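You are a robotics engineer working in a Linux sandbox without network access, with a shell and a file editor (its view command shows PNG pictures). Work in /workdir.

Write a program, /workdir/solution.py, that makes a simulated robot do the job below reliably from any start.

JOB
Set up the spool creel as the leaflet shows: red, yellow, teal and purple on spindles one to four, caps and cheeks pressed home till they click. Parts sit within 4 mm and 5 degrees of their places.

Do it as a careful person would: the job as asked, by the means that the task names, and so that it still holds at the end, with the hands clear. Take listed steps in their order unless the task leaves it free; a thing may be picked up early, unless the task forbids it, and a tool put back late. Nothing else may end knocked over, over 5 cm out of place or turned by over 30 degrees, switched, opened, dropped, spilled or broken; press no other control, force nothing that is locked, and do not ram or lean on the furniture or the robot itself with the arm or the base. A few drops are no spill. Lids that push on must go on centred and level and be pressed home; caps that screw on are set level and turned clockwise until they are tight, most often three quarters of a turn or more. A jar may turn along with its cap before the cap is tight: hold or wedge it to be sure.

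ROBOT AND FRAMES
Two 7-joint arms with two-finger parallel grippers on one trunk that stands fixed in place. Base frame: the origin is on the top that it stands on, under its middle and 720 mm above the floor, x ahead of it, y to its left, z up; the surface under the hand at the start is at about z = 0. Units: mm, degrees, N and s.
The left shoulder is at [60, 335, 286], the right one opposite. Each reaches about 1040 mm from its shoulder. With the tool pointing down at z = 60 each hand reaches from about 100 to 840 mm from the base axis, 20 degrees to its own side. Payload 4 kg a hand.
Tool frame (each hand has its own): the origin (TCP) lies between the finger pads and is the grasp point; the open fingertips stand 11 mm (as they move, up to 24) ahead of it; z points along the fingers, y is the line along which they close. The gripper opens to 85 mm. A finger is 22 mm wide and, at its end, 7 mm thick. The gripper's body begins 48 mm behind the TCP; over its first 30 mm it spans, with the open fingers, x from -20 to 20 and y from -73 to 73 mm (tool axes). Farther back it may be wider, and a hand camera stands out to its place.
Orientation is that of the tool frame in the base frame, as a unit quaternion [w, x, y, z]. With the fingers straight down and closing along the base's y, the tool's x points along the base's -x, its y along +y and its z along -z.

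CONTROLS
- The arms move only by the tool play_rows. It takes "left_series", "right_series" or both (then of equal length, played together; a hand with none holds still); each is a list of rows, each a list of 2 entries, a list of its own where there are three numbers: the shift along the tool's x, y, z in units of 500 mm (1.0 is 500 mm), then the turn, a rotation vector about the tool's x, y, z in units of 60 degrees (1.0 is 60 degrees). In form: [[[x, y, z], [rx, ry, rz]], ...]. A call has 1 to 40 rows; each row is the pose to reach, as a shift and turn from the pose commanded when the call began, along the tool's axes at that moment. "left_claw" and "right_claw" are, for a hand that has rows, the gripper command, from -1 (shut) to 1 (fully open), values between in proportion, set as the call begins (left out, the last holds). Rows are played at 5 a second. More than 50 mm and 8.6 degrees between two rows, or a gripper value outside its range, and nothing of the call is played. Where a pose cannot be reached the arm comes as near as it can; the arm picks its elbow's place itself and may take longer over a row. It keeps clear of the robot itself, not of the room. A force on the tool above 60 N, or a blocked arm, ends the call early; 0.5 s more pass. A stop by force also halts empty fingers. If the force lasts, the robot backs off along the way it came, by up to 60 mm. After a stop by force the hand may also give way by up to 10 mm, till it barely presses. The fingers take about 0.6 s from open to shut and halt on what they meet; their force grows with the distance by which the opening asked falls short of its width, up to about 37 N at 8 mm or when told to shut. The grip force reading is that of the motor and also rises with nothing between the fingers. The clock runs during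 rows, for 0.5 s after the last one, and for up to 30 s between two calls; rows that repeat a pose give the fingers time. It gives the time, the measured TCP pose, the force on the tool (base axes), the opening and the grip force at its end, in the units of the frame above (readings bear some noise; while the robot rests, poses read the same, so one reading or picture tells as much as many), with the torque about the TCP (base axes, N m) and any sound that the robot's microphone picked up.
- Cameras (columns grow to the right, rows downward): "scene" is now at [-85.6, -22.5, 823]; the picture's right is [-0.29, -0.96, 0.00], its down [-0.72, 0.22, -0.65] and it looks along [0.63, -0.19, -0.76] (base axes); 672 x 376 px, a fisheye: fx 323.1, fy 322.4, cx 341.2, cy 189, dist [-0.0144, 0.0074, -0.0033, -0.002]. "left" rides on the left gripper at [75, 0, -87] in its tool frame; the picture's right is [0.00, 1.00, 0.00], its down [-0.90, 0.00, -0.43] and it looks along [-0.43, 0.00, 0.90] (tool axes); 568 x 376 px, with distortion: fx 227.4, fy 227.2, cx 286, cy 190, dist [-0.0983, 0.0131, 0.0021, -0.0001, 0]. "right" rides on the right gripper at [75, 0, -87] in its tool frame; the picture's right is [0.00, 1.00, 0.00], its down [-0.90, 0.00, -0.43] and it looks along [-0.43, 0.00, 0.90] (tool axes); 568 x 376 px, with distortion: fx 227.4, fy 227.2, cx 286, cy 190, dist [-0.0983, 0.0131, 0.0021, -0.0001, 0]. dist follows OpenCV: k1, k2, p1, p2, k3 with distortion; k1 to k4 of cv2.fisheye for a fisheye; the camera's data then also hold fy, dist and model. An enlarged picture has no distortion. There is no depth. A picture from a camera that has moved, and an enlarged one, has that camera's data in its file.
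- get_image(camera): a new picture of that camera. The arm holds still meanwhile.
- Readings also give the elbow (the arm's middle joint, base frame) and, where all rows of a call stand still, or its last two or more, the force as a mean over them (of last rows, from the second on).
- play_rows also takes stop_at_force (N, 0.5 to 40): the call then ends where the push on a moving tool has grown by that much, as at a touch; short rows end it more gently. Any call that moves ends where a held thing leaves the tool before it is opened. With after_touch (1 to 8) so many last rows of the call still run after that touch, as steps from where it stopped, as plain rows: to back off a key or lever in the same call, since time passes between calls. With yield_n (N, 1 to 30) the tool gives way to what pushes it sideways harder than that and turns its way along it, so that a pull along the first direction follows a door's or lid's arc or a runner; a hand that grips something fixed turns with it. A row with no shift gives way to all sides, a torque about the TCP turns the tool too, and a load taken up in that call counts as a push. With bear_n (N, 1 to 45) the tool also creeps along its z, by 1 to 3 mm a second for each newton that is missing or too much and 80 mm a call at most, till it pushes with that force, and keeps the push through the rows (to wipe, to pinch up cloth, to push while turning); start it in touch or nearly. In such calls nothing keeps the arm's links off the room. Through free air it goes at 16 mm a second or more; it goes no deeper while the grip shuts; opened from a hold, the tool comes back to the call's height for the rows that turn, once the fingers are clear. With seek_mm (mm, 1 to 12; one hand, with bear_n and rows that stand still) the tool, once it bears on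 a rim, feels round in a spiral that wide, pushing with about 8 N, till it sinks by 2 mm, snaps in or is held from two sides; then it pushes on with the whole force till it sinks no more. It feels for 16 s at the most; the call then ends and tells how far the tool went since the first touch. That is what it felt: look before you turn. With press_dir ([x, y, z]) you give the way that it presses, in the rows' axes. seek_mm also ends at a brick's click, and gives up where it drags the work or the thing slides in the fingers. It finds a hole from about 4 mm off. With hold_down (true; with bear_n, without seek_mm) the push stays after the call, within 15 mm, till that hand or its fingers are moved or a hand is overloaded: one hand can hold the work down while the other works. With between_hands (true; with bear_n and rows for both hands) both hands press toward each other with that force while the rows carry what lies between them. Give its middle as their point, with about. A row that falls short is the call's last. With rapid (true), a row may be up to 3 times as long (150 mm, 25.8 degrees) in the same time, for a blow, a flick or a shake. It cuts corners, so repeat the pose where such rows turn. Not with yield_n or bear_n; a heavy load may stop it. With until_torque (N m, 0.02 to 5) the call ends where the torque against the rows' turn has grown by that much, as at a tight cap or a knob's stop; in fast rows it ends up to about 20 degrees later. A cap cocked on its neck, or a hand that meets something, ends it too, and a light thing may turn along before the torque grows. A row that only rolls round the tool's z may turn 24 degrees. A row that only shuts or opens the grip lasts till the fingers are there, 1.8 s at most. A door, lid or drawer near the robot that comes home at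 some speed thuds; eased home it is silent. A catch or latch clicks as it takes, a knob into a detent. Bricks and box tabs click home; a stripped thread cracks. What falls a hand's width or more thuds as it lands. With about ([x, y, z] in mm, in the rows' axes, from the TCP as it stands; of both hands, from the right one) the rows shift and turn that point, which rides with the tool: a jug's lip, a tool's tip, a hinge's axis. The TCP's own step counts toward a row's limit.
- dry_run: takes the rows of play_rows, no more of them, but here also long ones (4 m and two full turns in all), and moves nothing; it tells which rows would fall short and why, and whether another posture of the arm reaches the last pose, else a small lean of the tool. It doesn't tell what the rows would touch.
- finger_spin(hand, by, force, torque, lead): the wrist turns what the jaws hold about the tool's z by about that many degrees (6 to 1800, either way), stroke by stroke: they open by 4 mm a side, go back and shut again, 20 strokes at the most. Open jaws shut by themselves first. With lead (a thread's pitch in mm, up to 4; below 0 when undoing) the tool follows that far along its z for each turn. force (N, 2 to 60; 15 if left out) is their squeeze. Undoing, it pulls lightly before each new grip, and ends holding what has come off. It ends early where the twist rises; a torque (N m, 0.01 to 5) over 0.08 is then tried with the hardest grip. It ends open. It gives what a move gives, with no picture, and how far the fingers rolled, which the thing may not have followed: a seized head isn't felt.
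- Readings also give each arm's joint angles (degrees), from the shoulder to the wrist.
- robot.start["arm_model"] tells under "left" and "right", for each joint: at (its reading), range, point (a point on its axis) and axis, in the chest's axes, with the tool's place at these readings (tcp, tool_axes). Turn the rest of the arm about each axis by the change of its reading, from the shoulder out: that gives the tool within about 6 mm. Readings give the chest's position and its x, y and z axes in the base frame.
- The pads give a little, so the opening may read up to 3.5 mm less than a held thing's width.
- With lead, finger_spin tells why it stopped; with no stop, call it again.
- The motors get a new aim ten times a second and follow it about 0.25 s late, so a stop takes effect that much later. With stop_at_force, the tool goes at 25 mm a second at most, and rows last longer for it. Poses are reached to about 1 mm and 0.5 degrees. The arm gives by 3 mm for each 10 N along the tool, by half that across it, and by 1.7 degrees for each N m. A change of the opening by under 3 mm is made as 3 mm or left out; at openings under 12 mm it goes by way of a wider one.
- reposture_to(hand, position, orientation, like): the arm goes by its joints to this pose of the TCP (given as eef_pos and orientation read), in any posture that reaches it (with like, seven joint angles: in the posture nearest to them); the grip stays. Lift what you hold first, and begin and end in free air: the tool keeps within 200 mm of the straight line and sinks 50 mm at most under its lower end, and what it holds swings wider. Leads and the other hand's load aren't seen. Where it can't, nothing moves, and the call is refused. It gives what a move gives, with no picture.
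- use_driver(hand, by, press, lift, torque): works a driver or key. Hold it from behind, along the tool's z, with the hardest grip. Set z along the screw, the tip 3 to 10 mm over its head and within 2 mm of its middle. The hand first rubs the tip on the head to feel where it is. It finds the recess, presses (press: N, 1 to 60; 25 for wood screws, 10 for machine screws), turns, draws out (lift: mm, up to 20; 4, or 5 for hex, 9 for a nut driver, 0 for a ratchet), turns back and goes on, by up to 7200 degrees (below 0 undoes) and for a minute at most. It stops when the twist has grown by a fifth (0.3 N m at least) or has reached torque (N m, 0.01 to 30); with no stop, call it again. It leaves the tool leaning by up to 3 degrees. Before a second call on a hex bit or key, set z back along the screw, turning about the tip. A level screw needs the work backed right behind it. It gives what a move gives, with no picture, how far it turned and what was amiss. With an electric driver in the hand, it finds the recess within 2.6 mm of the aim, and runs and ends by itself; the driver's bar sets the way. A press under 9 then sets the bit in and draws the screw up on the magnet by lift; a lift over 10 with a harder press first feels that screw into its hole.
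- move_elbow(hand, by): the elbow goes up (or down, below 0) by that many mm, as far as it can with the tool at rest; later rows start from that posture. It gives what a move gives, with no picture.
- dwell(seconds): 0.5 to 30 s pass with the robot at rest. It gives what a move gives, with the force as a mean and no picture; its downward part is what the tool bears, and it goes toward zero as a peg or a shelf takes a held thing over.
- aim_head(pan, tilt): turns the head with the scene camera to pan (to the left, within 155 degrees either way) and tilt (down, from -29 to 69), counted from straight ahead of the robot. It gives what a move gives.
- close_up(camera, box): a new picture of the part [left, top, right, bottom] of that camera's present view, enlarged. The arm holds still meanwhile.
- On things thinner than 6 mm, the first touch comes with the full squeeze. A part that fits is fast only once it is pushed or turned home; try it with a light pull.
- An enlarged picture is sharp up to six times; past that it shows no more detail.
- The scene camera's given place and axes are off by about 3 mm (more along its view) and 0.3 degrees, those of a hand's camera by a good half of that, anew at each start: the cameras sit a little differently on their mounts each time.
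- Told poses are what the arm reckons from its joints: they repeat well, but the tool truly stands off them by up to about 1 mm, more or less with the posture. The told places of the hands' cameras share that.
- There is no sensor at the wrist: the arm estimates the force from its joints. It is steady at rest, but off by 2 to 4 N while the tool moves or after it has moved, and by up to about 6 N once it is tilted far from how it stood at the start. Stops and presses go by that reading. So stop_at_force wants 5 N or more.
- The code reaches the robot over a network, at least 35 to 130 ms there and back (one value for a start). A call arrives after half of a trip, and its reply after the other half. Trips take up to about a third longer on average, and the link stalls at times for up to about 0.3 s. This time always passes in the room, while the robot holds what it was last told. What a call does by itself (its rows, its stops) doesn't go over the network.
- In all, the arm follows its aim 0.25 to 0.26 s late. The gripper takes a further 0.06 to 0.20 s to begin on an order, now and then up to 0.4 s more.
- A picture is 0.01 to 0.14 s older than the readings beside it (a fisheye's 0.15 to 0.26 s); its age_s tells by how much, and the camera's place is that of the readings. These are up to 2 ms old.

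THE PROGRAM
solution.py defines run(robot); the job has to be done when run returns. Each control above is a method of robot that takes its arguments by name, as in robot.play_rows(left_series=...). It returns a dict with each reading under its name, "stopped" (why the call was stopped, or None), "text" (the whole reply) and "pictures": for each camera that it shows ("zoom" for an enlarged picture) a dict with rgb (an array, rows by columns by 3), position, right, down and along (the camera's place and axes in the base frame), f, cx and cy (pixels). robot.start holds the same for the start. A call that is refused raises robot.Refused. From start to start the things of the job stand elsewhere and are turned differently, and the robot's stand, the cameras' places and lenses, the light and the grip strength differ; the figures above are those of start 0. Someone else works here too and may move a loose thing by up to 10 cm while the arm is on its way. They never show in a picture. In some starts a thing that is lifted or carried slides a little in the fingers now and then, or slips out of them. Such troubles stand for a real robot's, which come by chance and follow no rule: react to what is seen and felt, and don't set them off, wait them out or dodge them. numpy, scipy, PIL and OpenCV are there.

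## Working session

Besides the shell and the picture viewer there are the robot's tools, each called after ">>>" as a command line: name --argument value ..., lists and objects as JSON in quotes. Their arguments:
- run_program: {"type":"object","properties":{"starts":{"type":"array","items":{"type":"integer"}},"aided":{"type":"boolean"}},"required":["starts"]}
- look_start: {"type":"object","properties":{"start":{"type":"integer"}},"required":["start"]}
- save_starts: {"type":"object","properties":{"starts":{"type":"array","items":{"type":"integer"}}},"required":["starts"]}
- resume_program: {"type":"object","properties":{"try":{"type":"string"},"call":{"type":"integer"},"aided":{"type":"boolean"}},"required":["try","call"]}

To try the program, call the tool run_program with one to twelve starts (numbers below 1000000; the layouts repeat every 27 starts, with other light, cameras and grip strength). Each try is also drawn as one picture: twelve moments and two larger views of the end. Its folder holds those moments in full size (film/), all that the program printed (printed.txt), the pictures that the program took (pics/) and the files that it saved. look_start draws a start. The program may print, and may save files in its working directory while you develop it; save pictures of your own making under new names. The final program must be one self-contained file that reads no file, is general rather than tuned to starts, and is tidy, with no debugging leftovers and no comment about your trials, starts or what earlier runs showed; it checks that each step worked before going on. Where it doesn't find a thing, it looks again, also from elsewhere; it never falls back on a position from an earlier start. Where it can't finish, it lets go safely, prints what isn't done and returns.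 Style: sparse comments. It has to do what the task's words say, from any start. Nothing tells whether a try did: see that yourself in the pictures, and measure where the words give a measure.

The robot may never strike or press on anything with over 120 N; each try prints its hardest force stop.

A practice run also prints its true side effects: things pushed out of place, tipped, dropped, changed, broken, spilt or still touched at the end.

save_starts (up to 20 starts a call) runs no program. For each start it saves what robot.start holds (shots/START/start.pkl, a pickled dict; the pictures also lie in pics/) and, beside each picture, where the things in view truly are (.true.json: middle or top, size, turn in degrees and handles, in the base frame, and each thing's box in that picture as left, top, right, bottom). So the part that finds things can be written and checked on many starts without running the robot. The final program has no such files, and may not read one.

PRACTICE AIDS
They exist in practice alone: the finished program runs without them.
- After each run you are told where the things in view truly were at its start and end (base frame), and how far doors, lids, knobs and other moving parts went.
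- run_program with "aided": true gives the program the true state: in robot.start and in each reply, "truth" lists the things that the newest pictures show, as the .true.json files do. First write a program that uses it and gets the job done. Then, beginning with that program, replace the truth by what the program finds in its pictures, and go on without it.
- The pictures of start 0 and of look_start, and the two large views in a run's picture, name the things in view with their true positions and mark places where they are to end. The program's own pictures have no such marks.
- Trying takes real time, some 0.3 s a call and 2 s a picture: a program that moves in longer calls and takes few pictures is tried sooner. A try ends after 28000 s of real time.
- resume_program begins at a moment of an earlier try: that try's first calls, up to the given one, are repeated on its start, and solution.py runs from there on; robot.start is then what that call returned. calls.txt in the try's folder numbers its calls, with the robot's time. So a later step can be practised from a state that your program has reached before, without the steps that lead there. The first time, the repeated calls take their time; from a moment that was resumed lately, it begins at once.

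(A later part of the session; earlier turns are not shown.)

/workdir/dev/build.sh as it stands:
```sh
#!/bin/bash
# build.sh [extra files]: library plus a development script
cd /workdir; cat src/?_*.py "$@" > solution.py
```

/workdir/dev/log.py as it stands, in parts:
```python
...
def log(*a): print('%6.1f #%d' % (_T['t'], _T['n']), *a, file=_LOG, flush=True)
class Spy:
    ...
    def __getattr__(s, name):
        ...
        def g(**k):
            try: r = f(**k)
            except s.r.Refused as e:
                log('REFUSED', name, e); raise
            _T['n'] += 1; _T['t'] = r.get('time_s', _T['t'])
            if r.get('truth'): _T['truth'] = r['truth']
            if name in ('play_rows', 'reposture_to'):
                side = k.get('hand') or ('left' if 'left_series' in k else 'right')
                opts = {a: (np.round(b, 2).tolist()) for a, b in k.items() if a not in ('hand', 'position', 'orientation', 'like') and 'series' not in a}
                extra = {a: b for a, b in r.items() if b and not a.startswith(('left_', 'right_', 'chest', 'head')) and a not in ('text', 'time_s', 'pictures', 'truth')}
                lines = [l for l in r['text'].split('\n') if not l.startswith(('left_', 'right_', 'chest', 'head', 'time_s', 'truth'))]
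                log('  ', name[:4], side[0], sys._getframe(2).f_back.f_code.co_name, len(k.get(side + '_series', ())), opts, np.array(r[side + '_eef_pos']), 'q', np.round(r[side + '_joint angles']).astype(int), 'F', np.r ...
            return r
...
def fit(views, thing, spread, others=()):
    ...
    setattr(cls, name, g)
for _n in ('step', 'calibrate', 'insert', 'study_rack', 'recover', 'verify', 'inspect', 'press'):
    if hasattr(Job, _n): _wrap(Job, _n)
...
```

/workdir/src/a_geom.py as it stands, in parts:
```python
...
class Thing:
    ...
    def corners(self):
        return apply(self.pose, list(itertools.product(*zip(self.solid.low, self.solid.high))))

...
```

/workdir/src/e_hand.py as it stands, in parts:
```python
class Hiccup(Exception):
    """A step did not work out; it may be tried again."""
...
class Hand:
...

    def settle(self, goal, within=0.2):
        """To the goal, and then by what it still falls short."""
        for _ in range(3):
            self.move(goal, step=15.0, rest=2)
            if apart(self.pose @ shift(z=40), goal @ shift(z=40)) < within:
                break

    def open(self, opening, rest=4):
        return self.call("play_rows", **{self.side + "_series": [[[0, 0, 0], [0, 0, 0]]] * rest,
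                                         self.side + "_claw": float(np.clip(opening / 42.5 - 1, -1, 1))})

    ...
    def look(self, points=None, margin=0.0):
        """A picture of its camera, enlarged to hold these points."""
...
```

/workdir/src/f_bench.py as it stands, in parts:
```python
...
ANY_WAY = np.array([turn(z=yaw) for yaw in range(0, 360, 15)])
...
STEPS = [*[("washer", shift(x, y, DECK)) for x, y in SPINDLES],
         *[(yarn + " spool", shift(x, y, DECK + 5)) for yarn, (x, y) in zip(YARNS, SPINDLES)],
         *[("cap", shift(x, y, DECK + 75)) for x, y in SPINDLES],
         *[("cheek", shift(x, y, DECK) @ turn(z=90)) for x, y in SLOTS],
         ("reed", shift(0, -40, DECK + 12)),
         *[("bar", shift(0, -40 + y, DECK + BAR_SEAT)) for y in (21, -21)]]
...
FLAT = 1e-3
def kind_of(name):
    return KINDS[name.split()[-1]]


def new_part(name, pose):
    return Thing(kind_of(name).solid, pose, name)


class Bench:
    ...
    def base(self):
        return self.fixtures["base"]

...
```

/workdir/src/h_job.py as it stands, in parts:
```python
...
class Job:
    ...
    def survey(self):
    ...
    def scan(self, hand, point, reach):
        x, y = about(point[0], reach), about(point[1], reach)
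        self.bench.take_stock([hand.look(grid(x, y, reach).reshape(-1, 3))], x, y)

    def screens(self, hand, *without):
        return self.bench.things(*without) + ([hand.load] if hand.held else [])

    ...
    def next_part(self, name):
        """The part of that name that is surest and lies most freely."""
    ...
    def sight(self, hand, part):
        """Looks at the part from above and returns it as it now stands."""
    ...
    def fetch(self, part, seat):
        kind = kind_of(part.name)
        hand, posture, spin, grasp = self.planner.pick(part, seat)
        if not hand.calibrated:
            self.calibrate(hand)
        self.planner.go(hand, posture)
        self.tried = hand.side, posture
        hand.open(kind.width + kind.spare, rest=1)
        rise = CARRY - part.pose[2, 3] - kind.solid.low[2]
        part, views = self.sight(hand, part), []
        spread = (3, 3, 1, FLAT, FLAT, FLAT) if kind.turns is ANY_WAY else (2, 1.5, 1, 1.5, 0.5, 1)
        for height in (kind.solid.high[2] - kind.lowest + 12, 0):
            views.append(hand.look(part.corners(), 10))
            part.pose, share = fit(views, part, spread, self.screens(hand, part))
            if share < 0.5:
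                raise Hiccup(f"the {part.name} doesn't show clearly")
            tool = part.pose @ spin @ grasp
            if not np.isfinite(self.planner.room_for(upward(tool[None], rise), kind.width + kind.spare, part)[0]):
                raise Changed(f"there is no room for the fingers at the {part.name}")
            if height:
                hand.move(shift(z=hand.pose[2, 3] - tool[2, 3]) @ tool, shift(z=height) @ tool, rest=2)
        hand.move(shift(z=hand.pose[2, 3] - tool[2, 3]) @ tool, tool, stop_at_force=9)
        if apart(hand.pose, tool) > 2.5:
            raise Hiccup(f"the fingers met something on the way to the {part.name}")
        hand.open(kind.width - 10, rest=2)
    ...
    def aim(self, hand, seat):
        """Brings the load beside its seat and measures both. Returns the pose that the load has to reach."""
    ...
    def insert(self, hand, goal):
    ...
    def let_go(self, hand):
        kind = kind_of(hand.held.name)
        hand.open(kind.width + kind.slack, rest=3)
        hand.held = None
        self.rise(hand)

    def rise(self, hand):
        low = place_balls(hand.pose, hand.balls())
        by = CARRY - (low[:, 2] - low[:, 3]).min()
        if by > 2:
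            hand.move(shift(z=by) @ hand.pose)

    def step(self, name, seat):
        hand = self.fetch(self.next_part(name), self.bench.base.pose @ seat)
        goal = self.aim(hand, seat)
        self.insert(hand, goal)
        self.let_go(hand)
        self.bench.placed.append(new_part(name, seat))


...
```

```bash
cd /workdir/runs/010_start0; cut -c1-250 log.txt | head -75; echo ...; cut -c1-250 log.txt | tail -32 | head -20
```

```text
   2.3 #1    repo l swing 0 {} [519.2 201.4 649.6] q [ -4  -4 -21  66   5  70 118] F [ 0.8 -1.4  0. ] gap 85.2 0.0  
   4.4 #2    repo l swing 0 {} [ 320.5  329.2 1005.9] q [  0 -25   0  50  -1  55  90] F [-1.9 -0.3 -0.8] gap 85.2 0.1  
   6.7 #3    repo r swing 0 {} [ 578.9 -278.5  589.8] q [-18   4 -32  66  14  69 120] F [-1.5 -0.9  1.4] gap 85.2 0.0  
   9.1 #4    repo r swing 0 {} [ 319.3 -328.5 1006.1] q [  0 -25   0  50   0  55  90] F [-3.1 -1.9  0.3] gap 85.2 0.1  
  10.4 #9 take_stock 2.2s red0.83@95,87,0 tea0.77@154,-106,0 yel0.80@315,28,0 pur0.76@337,132,0 was0.77@243,210,16 was0.81@405,211,16 was0.82@351,211,16 was0.81@297,210,16 cap0.77@419,366,0 cap0.71@527,73,0 cap0.69@268,338,0 cap0.63@123,23,0
  10.4 #9 STEP washer 
  10.4 #9 pick 0.2s ('right', [79.0, 38.0, -15.0, 93.0, 52.0, 54.0, -108.0], 'spin', -165, 'tilt', 32)
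  10.4 #9 CALIBRATE right
  19.1 #10    repo r swing 0 {} [ 499.6 -216.   601.4] q [ 13 -11  -1  82   0  59 106] F [-1.9 -0.3  0.5] gap 85.2 0.1  
  21.3 #11    repo r swing 0 {} [ 322.9 -185.   251.7] q [ 21   3  -8 114   0  62 121] F [-1.4 -1.3  1.9] gap 85.2 0.0  
  21.3 #12   fit 1 find_again base share 0.89 moved [-2.59  2.6  -1.21  0.41  0.05 -0.65] at [ 322.51 -181.32   -1.21] -88.7 err [ 3.1   0.61 -1.41]
  21.3 #12   fit 2 find_again base share 0.89 moved [0.01 0.02 0.   0.04 0.01 0.  ] at [ 322.53 -181.33   -1.21] -88.6 err [ 3.08  0.59 -1.41]
  27.2 #13    repo r travel 0 {} [ 320.  -184.1  251.6] q [ 24   3  -5 115   0  63  31] F [-2.6  0.7 -0.3] gap 85.2 0.1  
  27.2 #14   fit 3 find_again base share 0.91 moved [ 3.49 -3.93 -1.03 -0.06 -0.32  0.03] at [ 318.68 -184.92   -1.03] -88.6 err [-0.27 -2.59 -1.24]
  27.2 #14   fit 4 find_again base share 0.91 moved [-0.01 -0.01 -0.03  0.   -0.05  0.  ] at [ 318.67 -184.9    -1.07] -88.6 err [-0.28 -2.53 -1.27]
  33.0 #15    repo r travel 0 {} [ 313.9 -181.6  251.9] q [ 27   2  -4 115   0  63 -60] F [-2.5 -0.7 -1.1] gap 85.2 0.1  
  33.0 #16   fit 5 find_again base share 0.86 moved [-3.92 -4.33 -1.15 -0.38  0.11  0.04] at [ 314.25 -181.09   -1.15] -88.6 err [-4.36  0.8  -1.35]
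  33.0 #16   fit 6 find_again base share 0.86 moved [-0.   -0.01 -0.   -0.01  0.    0.  ] at [ 314.24 -181.09   -1.16] -88.6 err [-4.36  0.8  -1.36]
  38.2 #17    repo r travel 0 {} [ 314.4 -175.5  252.3] q [  29    3   -2  115    0   63 -136] F [-1.5  1.3 -0.2] gap 85.2 0.0  
  38.2 #18   fit 7 find_again base share 0.89 moved [-3.91  3.23 -0.88  0.01  0.41 -0.04] at [ 317.37 -177.1    -0.88] -88.6 err [-1.62  4.48 -1.08]
  38.2 #18   fit 8 find_again base share 0.89 moved [-0.01 -0.   -0.01 -0.01  0.01  0.01] at [ 317.37 -177.1    -0.89] -88.6 err [-1.62  4.48 -1.1 ]
  38.2 #18 calibrate 2.2s [ 1.88 -1.29 -0.94  0.16  0.36  0.  ]
  42.0 #19    repo r travel 0 {} [232.4 206.3 158.8] q [  80   38  -14   92   51   54 -108] F [-1.5 -0.8  1.8] gap 85.2 0.1  
  43.2 #20    play r fetch 1 {'right_claw': 0.18} [232.2 205.3 158.7] q [  80   38  -14   92   51   54 -108] F [-1.7  0.3 -0.7] gap 50.0 0.1 {"right joints allow a turn about the tool's z of": [100.0, -290.0]} right joints allow a turn about the tool
  43.2 #21 take_stock 0.4s pur0.73@335,133,0 was0.83@296,212,16 was0.73@242,212,15 was0.90@350,212,16 cap0.70@267,339,0 red0.83@95,87,0 tea0.77@154,-106,0 yel0.80@315,28,0 was0.81@405,211,16 cap0.77@419,366,0 cap0.71@527,73,0 cap0.63@123,23,0
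  43.2 #22   fit 9 fetch washer share 1.00 moved [ 0.11  0.06 -0.82  0.    0.    0.  ] at [243.06 212.65  15.08] 0.0 err [-0.94  0.65 -1.42]
  46.1 #23    play r fetch 9 {} [233.1 209.9  57. ] q [  83   48   -8   95   58   44 -119] F [-0.3 -0.8  3.5] gap 50.0 0.0 {"right joints allow a turn about the tool's z of": [80.0, -300.0]} right joints allow a turn about the tool's z of: [80.0, -30
  46.1 #24   fit 10 fetch washer share 1.00 moved [-0.12 -0.21 -0.01 -0.    0.    0.  ] at [242.94 212.44  15.06] 0.0 err [-1.06  0.44 -1.44]
  48.1 #25    play r fetch 4 {'stop_at_force': 9} [233.6 209.7  33.9] q [  84   50   -7   96   62   41 -124] F [-2.   0.8  1.9] gap 50.0 0.1 {"right joints allow a turn about the tool's z of": [80.0, -300.0]} right joints allow a turn about the tool'
  50.0 #26    play r fetch 2 {'right_claw': -0.34} [233.5 209.7  34. ] q [  84   50   -7   96   62   41 -124] F [-1.8  0.7  2. ] gap 36.4 36.5 {"right joints allow a turn about the tool's z of": [80.0, -300.0]} right joints allow a turn about the too
  51.7 #27    play r fetch 3 {'stop_at_force': 20} [232.4 210.4  59.2] q [  83   48   -9   95   59   44 -119] F [-1.6 -0.6 -2.4] gap 36.4 35.7 {"right joints allow a turn about the tool's z of": [80.0, -300.0]} right joints allow a turn about the too
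  53.5 #28    play r fetch 6 {} [233.1 210.  156.2] q [  80   38  -13   92   51   54 -107] F [-2.2 -1.7 -0.2] gap 36.4 36.2 {"right joints allow a turn about the tool's z of": [100.0, -290.0]} right joints allow a turn about the tool's z of: [100.0, 
  55.9 #29    repo r travel 0 {} [317.5 -41.8 155.1] q [  78   34   15  100   20   66 -134] F [-1.6  0.1 -0.6] gap 36.4 36.4  
  55.9 #30   fit 11 check_load washer share 1.00 moved [-0.31  0.54 -0.47 -0.03 -2.41  0.  ] at [322.42 -50.71 135.71] 121.5 err [-0.52  0.21 -1.79]
  55.9 #31   fit 12 find_again base share 0.90 moved [ 0.42 -0.1  -0.37 -0.1  -0.17 -0.03] at [ 318.36 -181.54   -0.48] -88.7 err [-0.54  0.63 -0.68]
  55.9 #31   fit 13 find_again base share 0.90 moved [ 0.04 -0.01 -0.04 -0.01 -0.01 -0.  ] at [ 318.35 -181.58   -0.52] -88.7 err [-0.54  0.6  -0.72]
  55.9 #32   fit 14 aim base share 0.94 moved [-0.21  0.22  0.06  0.   -0.   -0.  ] at [ 318.57 -181.37   -0.46] -88.7 err [-0.43  0.63 -0.66]
  55.9 #32 INSERT right 
  58.2 #33    play r insert 5 {} [358.  -65.2 141.7] q [  75   36   17  102   23   62 -132] F [-1.7 -1.6  1.2] gap 36.4 36.5 {"right joints allow a turn about the tool's z of": [80.0, -350.0]} right joints allow a turn about the tool's z of: [80.0, -
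  59.3 #34    play r settle 3 {} [358.1 -66.3 139.7] q [  75   36   17  102   23   62 -132] F [-2.1 -1.7  1.6] gap 36.4 36.2 {"right joints allow a turn about the tool's z of": [80.0, -350.0]} right joints allow a turn about the tool's z of: [80.0, -
  60.5 #35    play r settle 3 {} [357.  -65.1 138.8] q [  75   37   17  102   23   62 -132] F [ 0.8 -1.4  0.7] gap 36.4 36.8 {"right joints allow a turn about the tool's z of": [80.0, -350.0]} right joints allow a turn about the tool's z of: [80.0, -
  61.6 #36    play r settle 3 {} [357.9 -66.  138.6] q [  75   37   17  102   23   62 -132] F [-1.2 -0.8  1.1] gap 36.4 37.0 {"right joints allow a turn about the tool's z of": [80.0, -350.0]} right joints allow a turn about the tool's z of: [80.0, -
  65.9 #37    play r insert 6 {'stop_at_force': 8} [358.1 -65.7  50.4] q [  75   47   17  104   23   50 -137] F [-1.6 -0.2  1.8] gap 36.4 36.1 {"right joints allow a turn about the tool's z of": [90.0, -350.0]} right joints allow a turn about the too
  67.3 #38    play r let_go 3 {'right_claw': 0.08} [358.1 -65.8  50.4] q [  75   47   17  104   23   50 -137] F [-1.5 -0.1  1.9] gap 46.4 0.0 {"right joints allow a turn about the tool's z of": [90.0, -350.0]} right joints allow a turn about the tool
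  69.2 #39    play r rise 7 {} [357.8 -65.7 162.3] q [  76   34   18  101   22   65 -130] F [-1.4 -0.1 -0.3] gap 46.4 0.0 {"right joints allow a turn about the tool's z of": [80.0, -350.0]} right joints allow a turn about the tool's z of: [80.0, -350
  69.2 #39 STEP washer 
  69.2 #39 pick 0.2s ('left', [-11.0, 45.0, -30.0, 92.0, -1.0, 85.0, 147.0], 'spin', 15, 'tilt', 42)
  69.2 #39 CALIBRATE left
  75.8 #40    repo r swing 0 {} [ 560.2 -110.2  529.4] q [ 37   5   8  75  12  60 -21] F [-3.8 -2.1 -0.1] gap 46.4 0.0  
  82.0 #41    repo r swing 0 {} [ 319.6 -328.7 1006. ] q [  0 -25   0  50   1  55  89] F [-4.9 -1.3 -0.5] gap 46.4 0.0  
  84.5 #42    repo l swing 0 {} [541.6  35.3 649.1] q [26  7 -7 56  1 67 58] F [-0.9 -0.1  0.7] gap 85.2 0.0  
  87.0 #43    repo l swing 0 {} [ 317.1 -177.7  250.7] q [62 38 -2 62  1 80 26] F [ 1.3 -2.6  2.1] gap 85.2 0.0  
  87.0 #44   fit 15 find_again base share 0.88 moved [-1.35 -1.66  0.26  0.03  0.2   0.14] at [ 316.66 -180.27   -0.26] -88.5 err [-2.36  1.53 -0.46]
  87.0 #44   fit 16 find_again base share 0.88 moved [-0.  0.  0.  0.  0.  0.] at [ 316.66 -180.27   -0.25] -88.5 err [-2.36  1.53 -0.46]
  92.9 #45    repo l travel 0 {} [ 310.6 -181.   252. ] q [ 64  38   0  62   0  80 -63] F [ 0.9 -1.9 -0.6] gap 85.2 0.1  
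  92.9 #46   fit 17 find_again base share 0.87 moved [ 2.92  0.45 -0.77 -0.2  -0.06 -0.01] at [ 317.18 -183.18   -0.77] -88.5 err [-1.62 -1.11 -0.97]
  92.9 #46   fit 18 find_again base share 0.87 moved [-0.01 -0.01 -0.   -0.   -0.02  0.  ] at [ 317.18 -183.17   -0.78] -88.5 err [-1.62 -1.08 -0.98]
  97.8 #47    repo l travel 0 {} [ 318.  -140.3  245.2] q [  66   25   15   88  -19   56 -134] F [-1.8 -1.1 -0.1] gap 85.2 0.0  
  97.8 #48   fit 19 find_again base share 0.93 moved [-0.4   2.67 -0.15 -0.04 -0.01 -0.03] at [ 319.84 -182.7    -0.15] -88.6 err [ 0.88 -0.7  -0.35]
  97.8 #48   fit 20 find_again base share 0.93 moved [-0. -0. -0. -0.  0. -0.] at [ 319.84 -182.7    -0.15] -88.6 err [ 0.88 -0.69 -0.35]
 104.9 #49    repo l swing 0 {} [ 287.7 -156.1  237.1] q [ 70  29   6  81  -1  63 -18] F [ 0.  -1.3 -0.7] gap 85.2 0.0  
 111.6 #50    repo l swing 0 {} [ 272.5 -183.   246.3] q [74 33 -2 74 17 70 98] F [-0.9 -0.9  0.3] gap 85.2 0.0  
 111.6 #51   fit 21 find_again base share 0.89 moved [-3.04 -0.75  0.46  0.26 -0.11 -0.24] at [ 319.01 -179.68    0.46] -88.8 err [-0.26  2.43  0.26]
 111.6 #51   fit 22 find_again base share 0.87 moved [ 0.01  0.28 -0.11 -0.14  0.    0.06] at [ 319.29 -179.68    0.35] -88.7 err [0.17 2.43 0.15]
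 111.6 #51 calibrate 2.2s [ 0.55 -1.7  -0.35 -0.01  0.13  0.14]
 116.7 #52    repo l travel 0 {} [359.5 215.2 160.9] q [-12  45 -31  92   0  84 146] F [-0.8  0.1 -0.4] gap 85.2 0.1  
 117.9 #53    play l fetch 1 {'left_claw': 0.18} [359.6 215.1 160.8] q [-12  45 -31  92   0  85 146] F [-1.  -0.9 -0.8] gap 50.4 0.1 {"left joints allow a turn about the tool's z of": [90.0, -360.0]} left joints allow a turn about the tool's z of: [9
 117.9 #54 take_stock 0.4s pur0.78@335,132,0 was0.83@350,212,15 was0.91@297,212,15 was0.85@404,212,16 cap0.77@268,339,0 red0.83@95,87,0 tea0.77@154,-106,0 yel0.80@315,28,0 cap0.77@419,366,0 cap0.71@527,73,0 cap0.63@123,23,0
 117.9 #55   fit 23 fetch washer share 1.00 moved [-0.14 -0.05 -0.03  0.   -0.    0.  ] at [350.85 212.09  15.97] 0.0 err [-1.15  0.09 -0.53]
 120.7 #56    play l fetch 9 {} [364.6 216.3  56.9] q [-11  56 -29  93   4  73 148] F [-1.7  0.2  0.3] gap 50.4 0.0 {"left joints allow a turn about the tool's z of": [90.0, -360.0]} left joints allow a turn about the tool's z of: [90.0, -360.0]
 120.7 #57   fit 24 fetch washer share 0.99 moved [ 0.08 -0.22 -0.22 -0.   -0.   -0.  ] at [350.93 211.87  15.75] -0.0 err [-1.07 -0.13 -0.75]
 122.8 #58    play l fetch 4 {'stop_at_force': 9} [363.7 214.8  33.7] q [-10  59 -28  93   5  70 147] F [-2.1 -0.1  0.3] gap 50.4 0.2 {"left joints allow a turn about the tool's z of": [80.0, -360.0]} left joints allow a turn about the tool's z of: [
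 124.4 #59    play l fetch 2 {'left_claw': -0.34} [363.7 214.8  33.6] q [-10  59 -28  93   5  70 147] F [-2.2  0.1  0.6] gap 36.4 36.5 {"left joints allow a turn about the tool's z of": [80.0, -360.0]} left joints allow a turn about the tool's z of: 
 126.2 #60    play l fetch 3 {'stop_at_force': 20} [365.1 215.7  59.1] q [-11  56 -29  93   4  74 147] F [-1.   1.  -3.2] gap 36.4 35.8 {"left joints allow a turn about the tool's z of": [90.0, -360.0]} left joints allow a turn about the tool's z of:
 128.0 #61    play l fetch 6 {} [364.9 215.8 156.2] q [-12  46 -31  91   0  84 146] F [-2.  -0.4 -1.7] gap 36.4 35.8 {"left joints allow a turn about the tool's z of": [90.0, -360.0]} left joints allow a turn about the tool's z of: [90.0, -360.0]
...
 254.1 #124    play r settle 3 {} [ 371.7 -296.1  140.7] q [-33  31 -17 116 -24  57 140] F [-1.4 -1.1 -0.9] gap 36.4 35.8 {"right joints allow a turn about the tool's z of": [360.0, -140.0]} right joints allow a turn about the tool's z of: [360.0, -1
 255.2 #125    play r settle 3 {} [ 371.7 -296.1  140.7] q [-33  31 -17 115 -24  57 140] F [-1.3 -1.1 -0.9] gap 36.4 36.3 {"right joints allow a turn about the tool's z of": [360.0, -140.0]} right joints allow a turn about the tool's z of: [360.0, -1
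 256.4 #126    play r settle 3 {} [ 370.7 -295.1  140.6] q [-33  31 -17 115 -24  58 140] F [-1.6  0.1 -1.8] gap 36.4 36.5 {"right joints allow a turn about the tool's z of": [360.0, -140.0]} right joints allow a turn about the tool's z of: [360.0, -1
 260.7 #127    play r insert 6 {'stop_at_force': 8} [ 371.9 -295.2   50.7] q [-33  43 -18 118 -24  43 145] F [-1.5  1.1  0. ] gap 36.4 35.8 {"right joints allow a turn about the tool's z of": [360.0, -130.0]} right joints allow a turn about the tool'
 262.1 #128    play r let_go 3 {'right_claw': 0.08} [ 371.8 -295.2   50.8] q [-33  43 -18 118 -24  43 145] F [-2.3  0.2 -1.5] gap 46.4 0.1 {"right joints allow a turn about the tool's z of": [360.0, -130.0]} right joints allow a turn about the tool's
 264.0 #129    play r rise 7 {} [ 372.7 -295.   162.2] q [-33  28 -18 114 -23  61 138] F [-1.3 -0.6 -3.3] gap 46.4 0.1 {"right joints allow a turn about the tool's z of": [360.0, -150.0]} right joints allow a turn about the tool's z of: [360.0, -150.
 264.0 #129 STEP red spool 
 264.0 #129 pick 0.2s ('right', [78.0, 30.0, -15.0, 89.0, 11.0, 74.0, 9.0], 'spin', -75, 'tilt', 12)
 268.3 #130    repo r travel 0 {} [304.9 -82.4 211.2] q [ 22  25 -16  99  -7  74  73] F [-0.4  0.3 -2.3] gap 46.4 0.0  
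 272.2 #131    repo r travel 0 {} [ 93.5  86.8 200.8] q [ 78  30 -15  89  10  74   9] F [0.  1.2 1.8] gap 46.4 0.1  
 273.2 #132    play r fetch 1 {'right_claw': 0.55} [ 94.5  86.8 200.6] q [ 78  30 -15  89  10  73   9] F [ 0.4 -0.1  1.9] gap 66.4 0.1 {"right joints allow a turn about the tool's z of": [220.0, -210.0]} right joints allow a turn about the tool's z o
 273.2 #133 take_stock 0.2s red0.64@93,89,0 cap0.59@121,26,0 pur0.71@336,133,0 cap0.72@268,340,0 tea0.77@154,-106,0 yel0.80@315,28,0 cap0.77@419,366,0 cap0.71@527,73,0
 273.2 #134   fit 41 fetch red spool share 0.92 moved [-0.    0.26  0.27  0.   -0.    0.  ] at [93.92 90.    0.7 ] -0.0 err [-1.08  1.    0.7 ]
 275.7 #135    play r fetch 8 {} [ 93.6  90.6 105. ] q [ 79  38 -14  96  13  60   6] F [-1.6 -0.8 -0.2] gap 66.4 0.1 {"right joints allow a turn about the tool's z of": [190.0, -220.0]} right joints allow a turn about the tool's z of: [190.0, -220.0]
 275.7 #136   fit 42 fetch red spool share 0.46 moved [-0.    0.01  0.04  0.   -0.    0.  ] at [93.92 90.01  0.73] -0.0 err [-95.08   0.01   0.73]
 275.7 #136 !! step Hiccup the red spool doesn't show clearly
 275.7 #136 Traceback (most recent call last):
  File "solution.py", line 1340, in run
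    try: _run(Spy(robot))
         ~~~~^^^^^^^^^^^^
```

View /workdir/runs/010_start0/film.png

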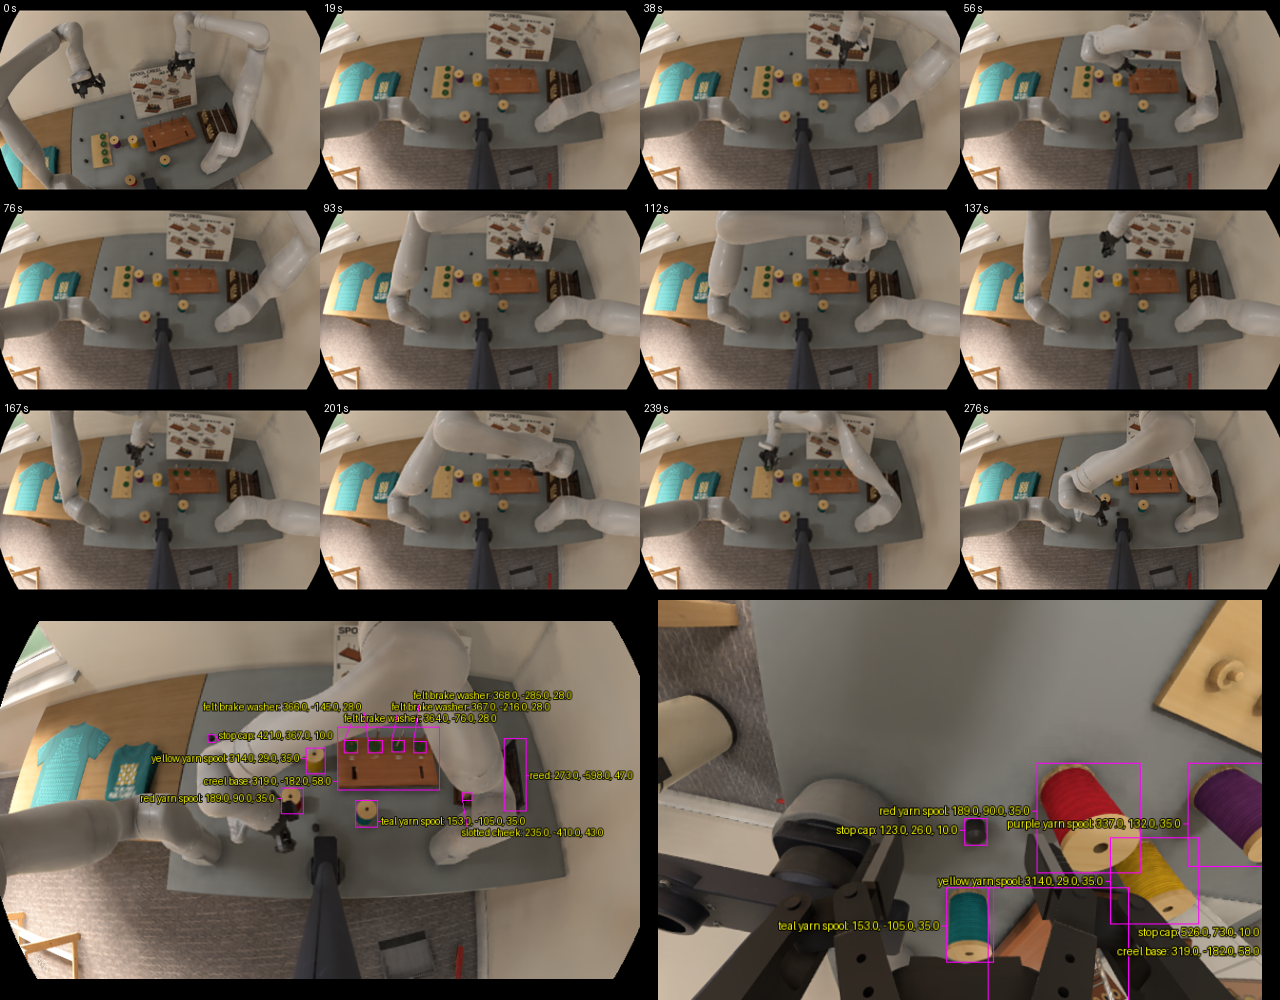

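```bash
cd /workdir; python - <<'EOF'
p='src/h_job.py'; s=open(p).read()
s=s.replace('''        part, views = self.sight(hand, part), []
''','''        part = self.sight(hand, part)
''').replace('''            views.append(hand.look(part.corners(), 10))
            part.pose, share = fit(views, part, spread, self.screens(hand, part))
            if share < 0.5:
                raise Hiccup(f"the {part.name} doesn't show clearly")
''','''            pose, share = fit([hand.look(part.corners(), 10)], part, spread, self.screens(hand, part))
            if share < 0.55:
                raise Hiccup(f"the {part.name} doesn't show clearly")
            part.pose = pose
''')
a=s.index('    def step(self')
s=s[:a]+'''    def verify(self, hand, name, seat):
        part = new_part(name, self.bench.base.pose @ seat)
        twist = FLAT if kind_of(name).turns is ANY_WAY else 1
        pose, share = fit([hand.look(part.corners(), 15)], part, (1.5, 1.5, 3, 2, 2, twist), self.screens(hand))
        return share

    def recover(self):
        for hand in self.hands:
            if hand.held and hand.gap < kind_of(hand.held.name).width - 5:
                hand.held = None
                self.bench.unseen[:] = True
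            if hand.pose[2, 3] < 400:
                self.rise(hand)
                self.scan(hand, hand.pose[:3, 3] * [1, 1, 0], 200)

    def step(self, name, seat):
        for _ in range(5):
            try:
                hand = next((h for h in self.hands if h.held), None) or self.fetch(self.next_part(name), self.bench.base.pose @ seat)
                goal = self.aim(hand, seat)
                self.insert(hand, goal)
                self.let_go(hand)
                self.verify(hand, name, seat)
                self.bench.placed.append(new_part(name, seat))
                return True
            except Hiccup:
                self.recover()
        return False


def run(robot):
    job = Job(robot)
    job.survey()
    for name, seat in STEPS:
        if not job.step(name, seat):
            print("not done", name)
            return
'''
open(p,'w').write(s)
p='src/e_hand.py'; s=open(p).read()
s=s.replace("within=0.2","within=0.6")
open(p,'w').write(s)
p='dev/log.py'; s=open(p).read()
s=s.replace("not a.startswith(('left_', 'right_', 'chest', 'head'))","not a.startswith(('left', 'right', 'chest', 'head'))").replace("l.startswith(('left_', 'right_',","l.startswith(('left', 'right',")
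s=s.replace("for _n in ('step',","for _n in ('step', 'fetch', 'aim',")
open(p,'w').write(s)
EOF
dev/build.sh dev/log.py
```

```text
(no output)
```

>>> run_program --starts '[0,3,11]' --aided true

```text
start 0: the program ran to its end; ended at 930 s after 584 calls; force stops 0; side effects: none; picture: runs/011_start0/film.png
truly, at the start (base frame, mm): creel base middle [319.0, -182.0, 58.0], turned -89.0 degrees; felt brake washer middle [244.0, 212.0, 19.0], turned -90.0 degrees; red yarn spool middle [95.0, 89.0, 35.0], turned -173.0 degrees; felt brake washer middle [298.0, 212.0, 19.0], turned -90.0 degrees; yellow yarn spool middle [314.0, 29.0, 35.0], turned -17.0 degrees; felt brake washer middle [352.0, 212.0, 19.0], turned -90.0 degrees; teal yarn spool middle [153.0, -105.0, 35.0], turned 117.0 degrees; felt brake washer middle [406.0, 212.0, 19.0], turned -90.0 degrees; purple yarn spool middle [337.0, 132.0, 35.0], turned 86.0 degrees; tension bar middle [289.0, -488.0, 21.0], turned -99.0 degrees; tension bar middle [281.0, -542.0, 21.0], turned -99.0 degrees; reed middle [273.0, -598.0, 47.0], turned -9.0 degrees; stop cap middle [421.0, 367.0, 10.0], turned -92.0 degrees; stop cap middle [123.0, 26.0, 10.0], turned 32.0 degrees; stop cap middle [526.0, 73.0, 10.0], turned 118.0 degrees; stop cap middle [269.0, 339.0, 10.0], turned -72.0 degrees
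truly, at the end (base frame, mm): creel base middle [319.0, -182.0, 58.0], turned -89.0 degrees; felt brake washer middle [364.0, -75.0, 28.0], turned -166.0 degrees; red yarn spool middle [365.0, -76.0, 65.0], turned 173.0 degrees; felt brake washer middle [366.0, -146.0, 28.0], turned 70.0 degrees; yellow yarn spool middle [374.0, 45.0, 24.0], turned -71.0 degrees; felt brake washer middle [367.0, -216.0, 28.0], turned 66.0 degrees; teal yarn spool middle [153.0, -105.0, 35.0], turned 117.0 degrees; felt brake washer middle [368.0, -285.0, 28.0], turned -127.0 degrees; purple yarn spool middle [337.0, 132.0, 35.0], turned 86.0 degrees; tension bar middle [289.0, -488.0, 21.0], turned -99.0 degrees; tension bar middle [281.0, -542.0, 21.0], turned -99.0 degrees; reed middle [273.0, -598.0, 47.0], turned -9.0 degrees; stop cap middle [421.0, 367.0, 10.0], turned -92.0 degrees; stop cap middle [526.0, 73.0, 10.0], turned 118.0 degrees; stop cap middle [269.0, 339.0, 10.0], turned -72.0 degrees; slotted cheek middle [235.0, -410.0, 43.0], turned -99.0 degrees
not done yellow spool
sim 930 s, 584 calls, cpu 43

start 3: the program ran to its end; ended at 698 s after 403 calls; force stops 0; side effects: none; picture: runs/011_start3/film.png
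truly, at the start (base frame, mm): creel base middle [338.0, 94.0, 58.0], turned -90.0 degrees; felt brake washer middle [244.0, 462.0, 19.0], turned -90.0 degrees; red yarn spool middle [179.0, 242.0, 35.0], turned 104.0 degrees; felt brake washer middle [298.0, 462.0, 19.0], turned -90.0 degrees; yellow yarn spool middle [264.0, 338.0, 35.0], turned 65.0 degrees; felt brake washer middle [352.0, 462.0, 19.0], turned -90.0 degrees; teal yarn spool middle [171.0, 117.0, 35.0], turned -57.0 degrees; felt brake washer middle [406.0, 462.0, 19.0], turned -90.0 degrees; purple yarn spool middle [262.0, 611.0, 35.0], turned -137.0 degrees; tension bar middle [271.0, -238.0, 21.0], turned -76.0 degrees; tension bar middle [284.0, -291.0, 21.0], turned -76.0 degrees; reed middle [297.0, -345.0, 47.0], turned 14.0 degrees; stop cap middle [338.0, 300.0, 10.0], turned -146.0 degrees; stop cap middle [369.0, 369.0, 10.0], turned -12.0 degrees; stop cap middle [362.0, 609.0, 10.0], turned -31.0 degrees; stop cap middle [586.0, 420.0, 10.0], turned 137.0 degrees
truly, at the end (base frame, mm): creel base middle [338.0, 94.0, 58.0], turned -90.0 degrees; felt brake washer middle [385.0, 58.0, 28.0], turned 90.0 degrees; red yarn spool middle [384.0, 198.0, 65.0], turned 30.0 degrees; felt brake washer middle [384.0, 129.0, 28.0], turned 162.0 degrees; yellow yarn spool middle [384.0, 129.0, 65.0], turned 95.0 degrees; felt brake washer middle [384.0, 199.0, 28.0], turned -57.0 degrees; teal yarn spool middle [384.0, 59.0, 65.0], turned -102.0 degrees; felt brake washer middle [386.0, -11.0, 28.0], turned -167.0 degrees; purple yarn spool middle [386.0, -10.0, 65.0], turned 119.0 degrees; tension bar middle [271.0, -238.0, 21.0], turned -76.0 degrees; tension bar middle [284.0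, -291.0, 21.0], turned -76.0 degrees; reed middle [298.0, 94.0, 69.0], turned 91.0 degrees; stop cap middle [385.0, -11.0, 114.0], turned 159.0 degrees; stop cap middle [386.0, 59.0, 114.0], turned -41.0 degrees; stop cap middle [385.0, 129.0, 114.0], turned -32.0 degrees; stop cap middle [384.0, 199.0, 114.0], turned 71.0 degrees
not done bar
sim 694 s, 403 calls, cpu 36

start 11: the program ran to its end; ended at 661 s after 401 calls; force stops 0; side effects: none; picture: runs/011_start11/film.png
truly, at the start (base frame, mm): creel base middle [233.0, 11.0, 58.0], turned -5.0 degrees; felt brake washer middle [162.0, 326.0, 19.0], turned -90.0 degrees; red yarn spool middle [571.0, 144.0, 35.0], turned 104.0 degrees; felt brake washer middle [216.0, 326.0, 19.0], turned -90.0 degrees; yellow yarn spool middle [243.0, -177.0, 35.0], turned -78.0 degrees; felt brake washer middle [270.0, 326.0, 19.0], turned -90.0 degrees; teal yarn spool middle [443.0, 459.0, 35.0], turned 18.0 degrees; felt brake washer middle [324.0, 327.0, 19.0], turned -90.0 degrees; purple yarn spool middle [427.0, 257.0, 35.0], turned 26.0 degrees; tension bar middle [325.0, -325.0, 21.0], turned -94.0 degrees; tension bar middle [322.0, -380.0, 21.0], turned -94.0 degrees; reed middle [318.0, -435.0, 47.0], turned -4.0 degrees; stop cap middle [588.0, 271.0, 10.0], turned -127.0 degrees; stop cap middle [86.0, 149.0, 10.0], turned 81.0 degrees; stop cap middle [290.0, 195.0, 10.0], turned 47.0 degrees; stop cap middle [185.0, 202.0, 10.0], turned 124.0 degrees
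truly, at the end (base frame, mm): creel base middle [233.0, 10.0, 58.0], turned -5.0 degrees; red yarn spool middle [133.0, 66.0, 65.0], turned 9.0 degrees; yellow yarn spool middle [201.0, 61.0, 65.0], turned 5.0 degrees; teal yarn spool middle [271.0, 54.0, 65.0], turned 16.0 degrees; felt brake washer middle [133.0, 65.0, 28.0], turned -120.0 degrees; purple yarn spool middle [341.0, 48.0, 65.0], turned 16.0 degrees; tension bar middle [325.0, -325.0, 21.0], turned -94.0 degrees; tension bar middle [322.0, -380.0, 21.0], turned -94.0 degrees; reed middle [229.0, -29.0, 68.0], turned -5.0 degrees; stop cap middle [272.0, 54.0, 114.0], turned -168.0 degrees; stop cap middle [341.0, 49.0, 113.0], turned 33.0 degrees; stop cap middle [132.0, 65.0, 113.0], turned 78.0 degrees; stop cap middle [202.0, 60.0, 113.0], turned 108.0 degrees; slotted cheek middle [130.0, -22.0, 47.0], turned -4.0 degrees; slotted cheek middle [330.0, -38.0, 47.0], turned -5.0 degrees; gate parts rest middle [324.0, -351.0, 15.0], turned -94.0 degrees
not done bar
sim 658 s, 401 calls, cpu 37
```

```bash
cd /workdir/runs/011_start0; n=$(grep -n "STEP yellow" log.txt | cut -d: -f1); sed -n "$n,+28p" log.txt | cut -c1-330; grep '!!' log.txt | cut -c1-200 | head -30
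```

```text
 296.0 #151 STEP yellow spool 
 296.0 #151 FETCH yellow spool 
 296.0 #151 pick 0.2s ('right', [59.0, 31.0, -0.0, 86.0, 6.0, 73.0, 29.0], 'spin', -90, 'tilt', 12)
 297.8 #152    repo r travel 0 {} [314.   31.2 199.2] q [58 31 -2 86  7 73 28] F [-1.5 -0.3  0.8] gap 59.6 0.1  
 298.8 #153    play r fetch 1 {'right_claw': 0.55} [314.   31.1 199.2] q [58 31 -2 86  7 73 28] F [-1.7 -0.3  0.7] gap 65.6 0.1  
 298.8 #154 take_stock 0.2s yel0.63@312,29,0 pur0.62@335,132,0 cap0.59@121,26,0 cap0.71@268,339,0 tea0.77@154,-106,0 cap0.77@419,366,0 cap0.71@527,73,0
 298.8 #155   fit 52 fetch yellow spool share 0.95 moved [-0.02  0.3   0.22  0.   -0.    0.  ] at [312.86  29.97   0.57] -0.0 err [-1.14  0.97  0.57]
 301.4 #156    play r fetch 8 {} [313.3  31.1 104.7] q [58 38 -2 94  8 59 25] F [ 0.5  0.1 -0.7] gap 65.6 0.1  
 301.4 #157   fit 53 fetch yellow spool share 0.96 moved [-0.5  -0.61 -0.64  0.   -0.    0.  ] at [312.36  29.36  -0.06] -0.0 err [-1.64  0.36 -0.06]
 304.3 #158    play r fetch 5 {'stop_at_force': 9} [312.4  30.5  61.2] q [58 42 -2 95  9 53 24] F [-0.4  1.4  1.8] gap 65.6 0.1  
 305.7 #159    play r fetch 2 {'right_claw': -0.02} [312.5  30.5  61.4] q [58 42 -2 95  9 53 24] F [-0.8  1.9  1.2] gap 48.4 25.9  
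 307.4 #160    play r fetch 3 {'stop_at_force': 20} [311.9  30.8  86.6] q [58 40 -2 94  9 56 25] F [-1.4  0.7  0.9] gap 48.4 25.6  
 308.9 #161    play r fetch 7 {} [312.9  31.  171.1] q [58 33 -2 89  7 69 28] F [-0.8  0.6 -2.4] gap 42.0 0.0 {'stopped': 'stopped in row 5 (right hand): the held thing left the tool; the commanded pose is now the measured one', 'stopped in row 5 (right hand)': 'the held thing left the tool; the commanded pose is now the measure
 308.9 #161 !! fetch Hiccup stopped in row 5 (right hand): the held thing left the tool; the commanded pose is now the measured one
 308.9 #161 RECOVER
 308.9 #162 take_stock 0.2s pur0.63@335,132,0 cap0.71@122,25,0 cap0.63@525,73,0 cap0.71@268,339,0 tea0.77@154,-106,0 cap0.77@419,366,0
 311.4 #163    repo r travel 0 {} [ 335.8 -193.   300.9] q [ 29   1   3 107   0  72   4] F [-1.4  1.5  0.3] gap 42.0 0.1  
 311.4 #165 take_stock 0.4s tea0.82@151,-104,0 was0.75@367,-282,24 was0.73@366,-214,23 was0.47@364,-144,24 pur0.63@335,132,0 cap0.71@122,25,0 cap0.63@525,73,0 cap0.71@268,339,0 cap0.77@419,366,0
 314.0 #166    repo r travel 0 {} [ 145.5 -142.8  284.9] q [ 43  -2 -12 114  -7  81 -23] F [-0.3  0.3 -0.5] gap 42.0 0.1  
 314.0 #168 take_stock 0.2s tea0.75@152,-104,0 was0.75@367,-282,24 was0.73@366,-214,23 was0.47@364,-144,24 pur0.63@335,132,0 cap0.71@122,25,0 cap0.63@525,73,0 cap0.71@268,339,0 cap0.77@419,366,0
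 317.9 #169    repo r swing 0 {} [ 409.5 -120.5  581.5] q [ 22 -13  -6  82  -3  68  33] F [-1.8  0.9 -0.9] gap 42.0 0.1  
 321.5 #170    repo r swing 0 {} [ 320.6 -329.  1005.6] q [  0 -25   0  50   0  55  90] F [-5.7 -1.9 -0.7] gap 42.0 0.0  
 323.9 #171    repo l swing 0 {} [589.4  79.3 689.6] q [ 26   9  -2  50   6  66 114] F [-1.6 -1.2  0.3] gap 46.0 0.1  
 326.2 #172    repo l swing 0 {} [ 478.  -175.3  284.6] q [ 54  42  -2  52  11  76 138] F [ 1.7 -1.2  1.6] gap 46.0 0.0  
 326.2 #174 take_stock 0.1s was0.33@367,-285,23 tea0.75@152,-104,0 was0.73@366,-214,23 was0.47@364,-144,24 pur0.63@335,132,0 cap0.71@122,25,0 cap0.63@525,73,0 cap0.71@268,339,0 cap0.77@419,366,0
 328.7 #175    repo l swing 0 {} [590.1  81.8 690.5] q [ 28   8   1  51   5  65 114] F [-0.2 -1.  -0.6] gap 46.0 0.1  
 330.9 #176    repo l swing 0 {} [ 319.5  328.7 1005.5] q [  1 -25   0  50   0  55  90] F [-1.4 -0.8 -1.2] gap 46.0 0.1  
 333.4 #177    repo r swing 0 {} [ 464.1 -436.1  619.7] q [-12 -15   2  81   1  64  59] F [-3.8 -0.8  1.8] gap 42.0 0.1  
 335.6 #178    repo r swing 0 {} [ 291.9 -461.3  300.8] q [-25  -5   4 112   0  72  29] F [-2.  -0.5  2.1] gap 42.0 0.1  
 308.9 #161 !! fetch Hiccup stopped in row 5 (right hand): the held thing left the tool; the commanded pose is now the measured one
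```

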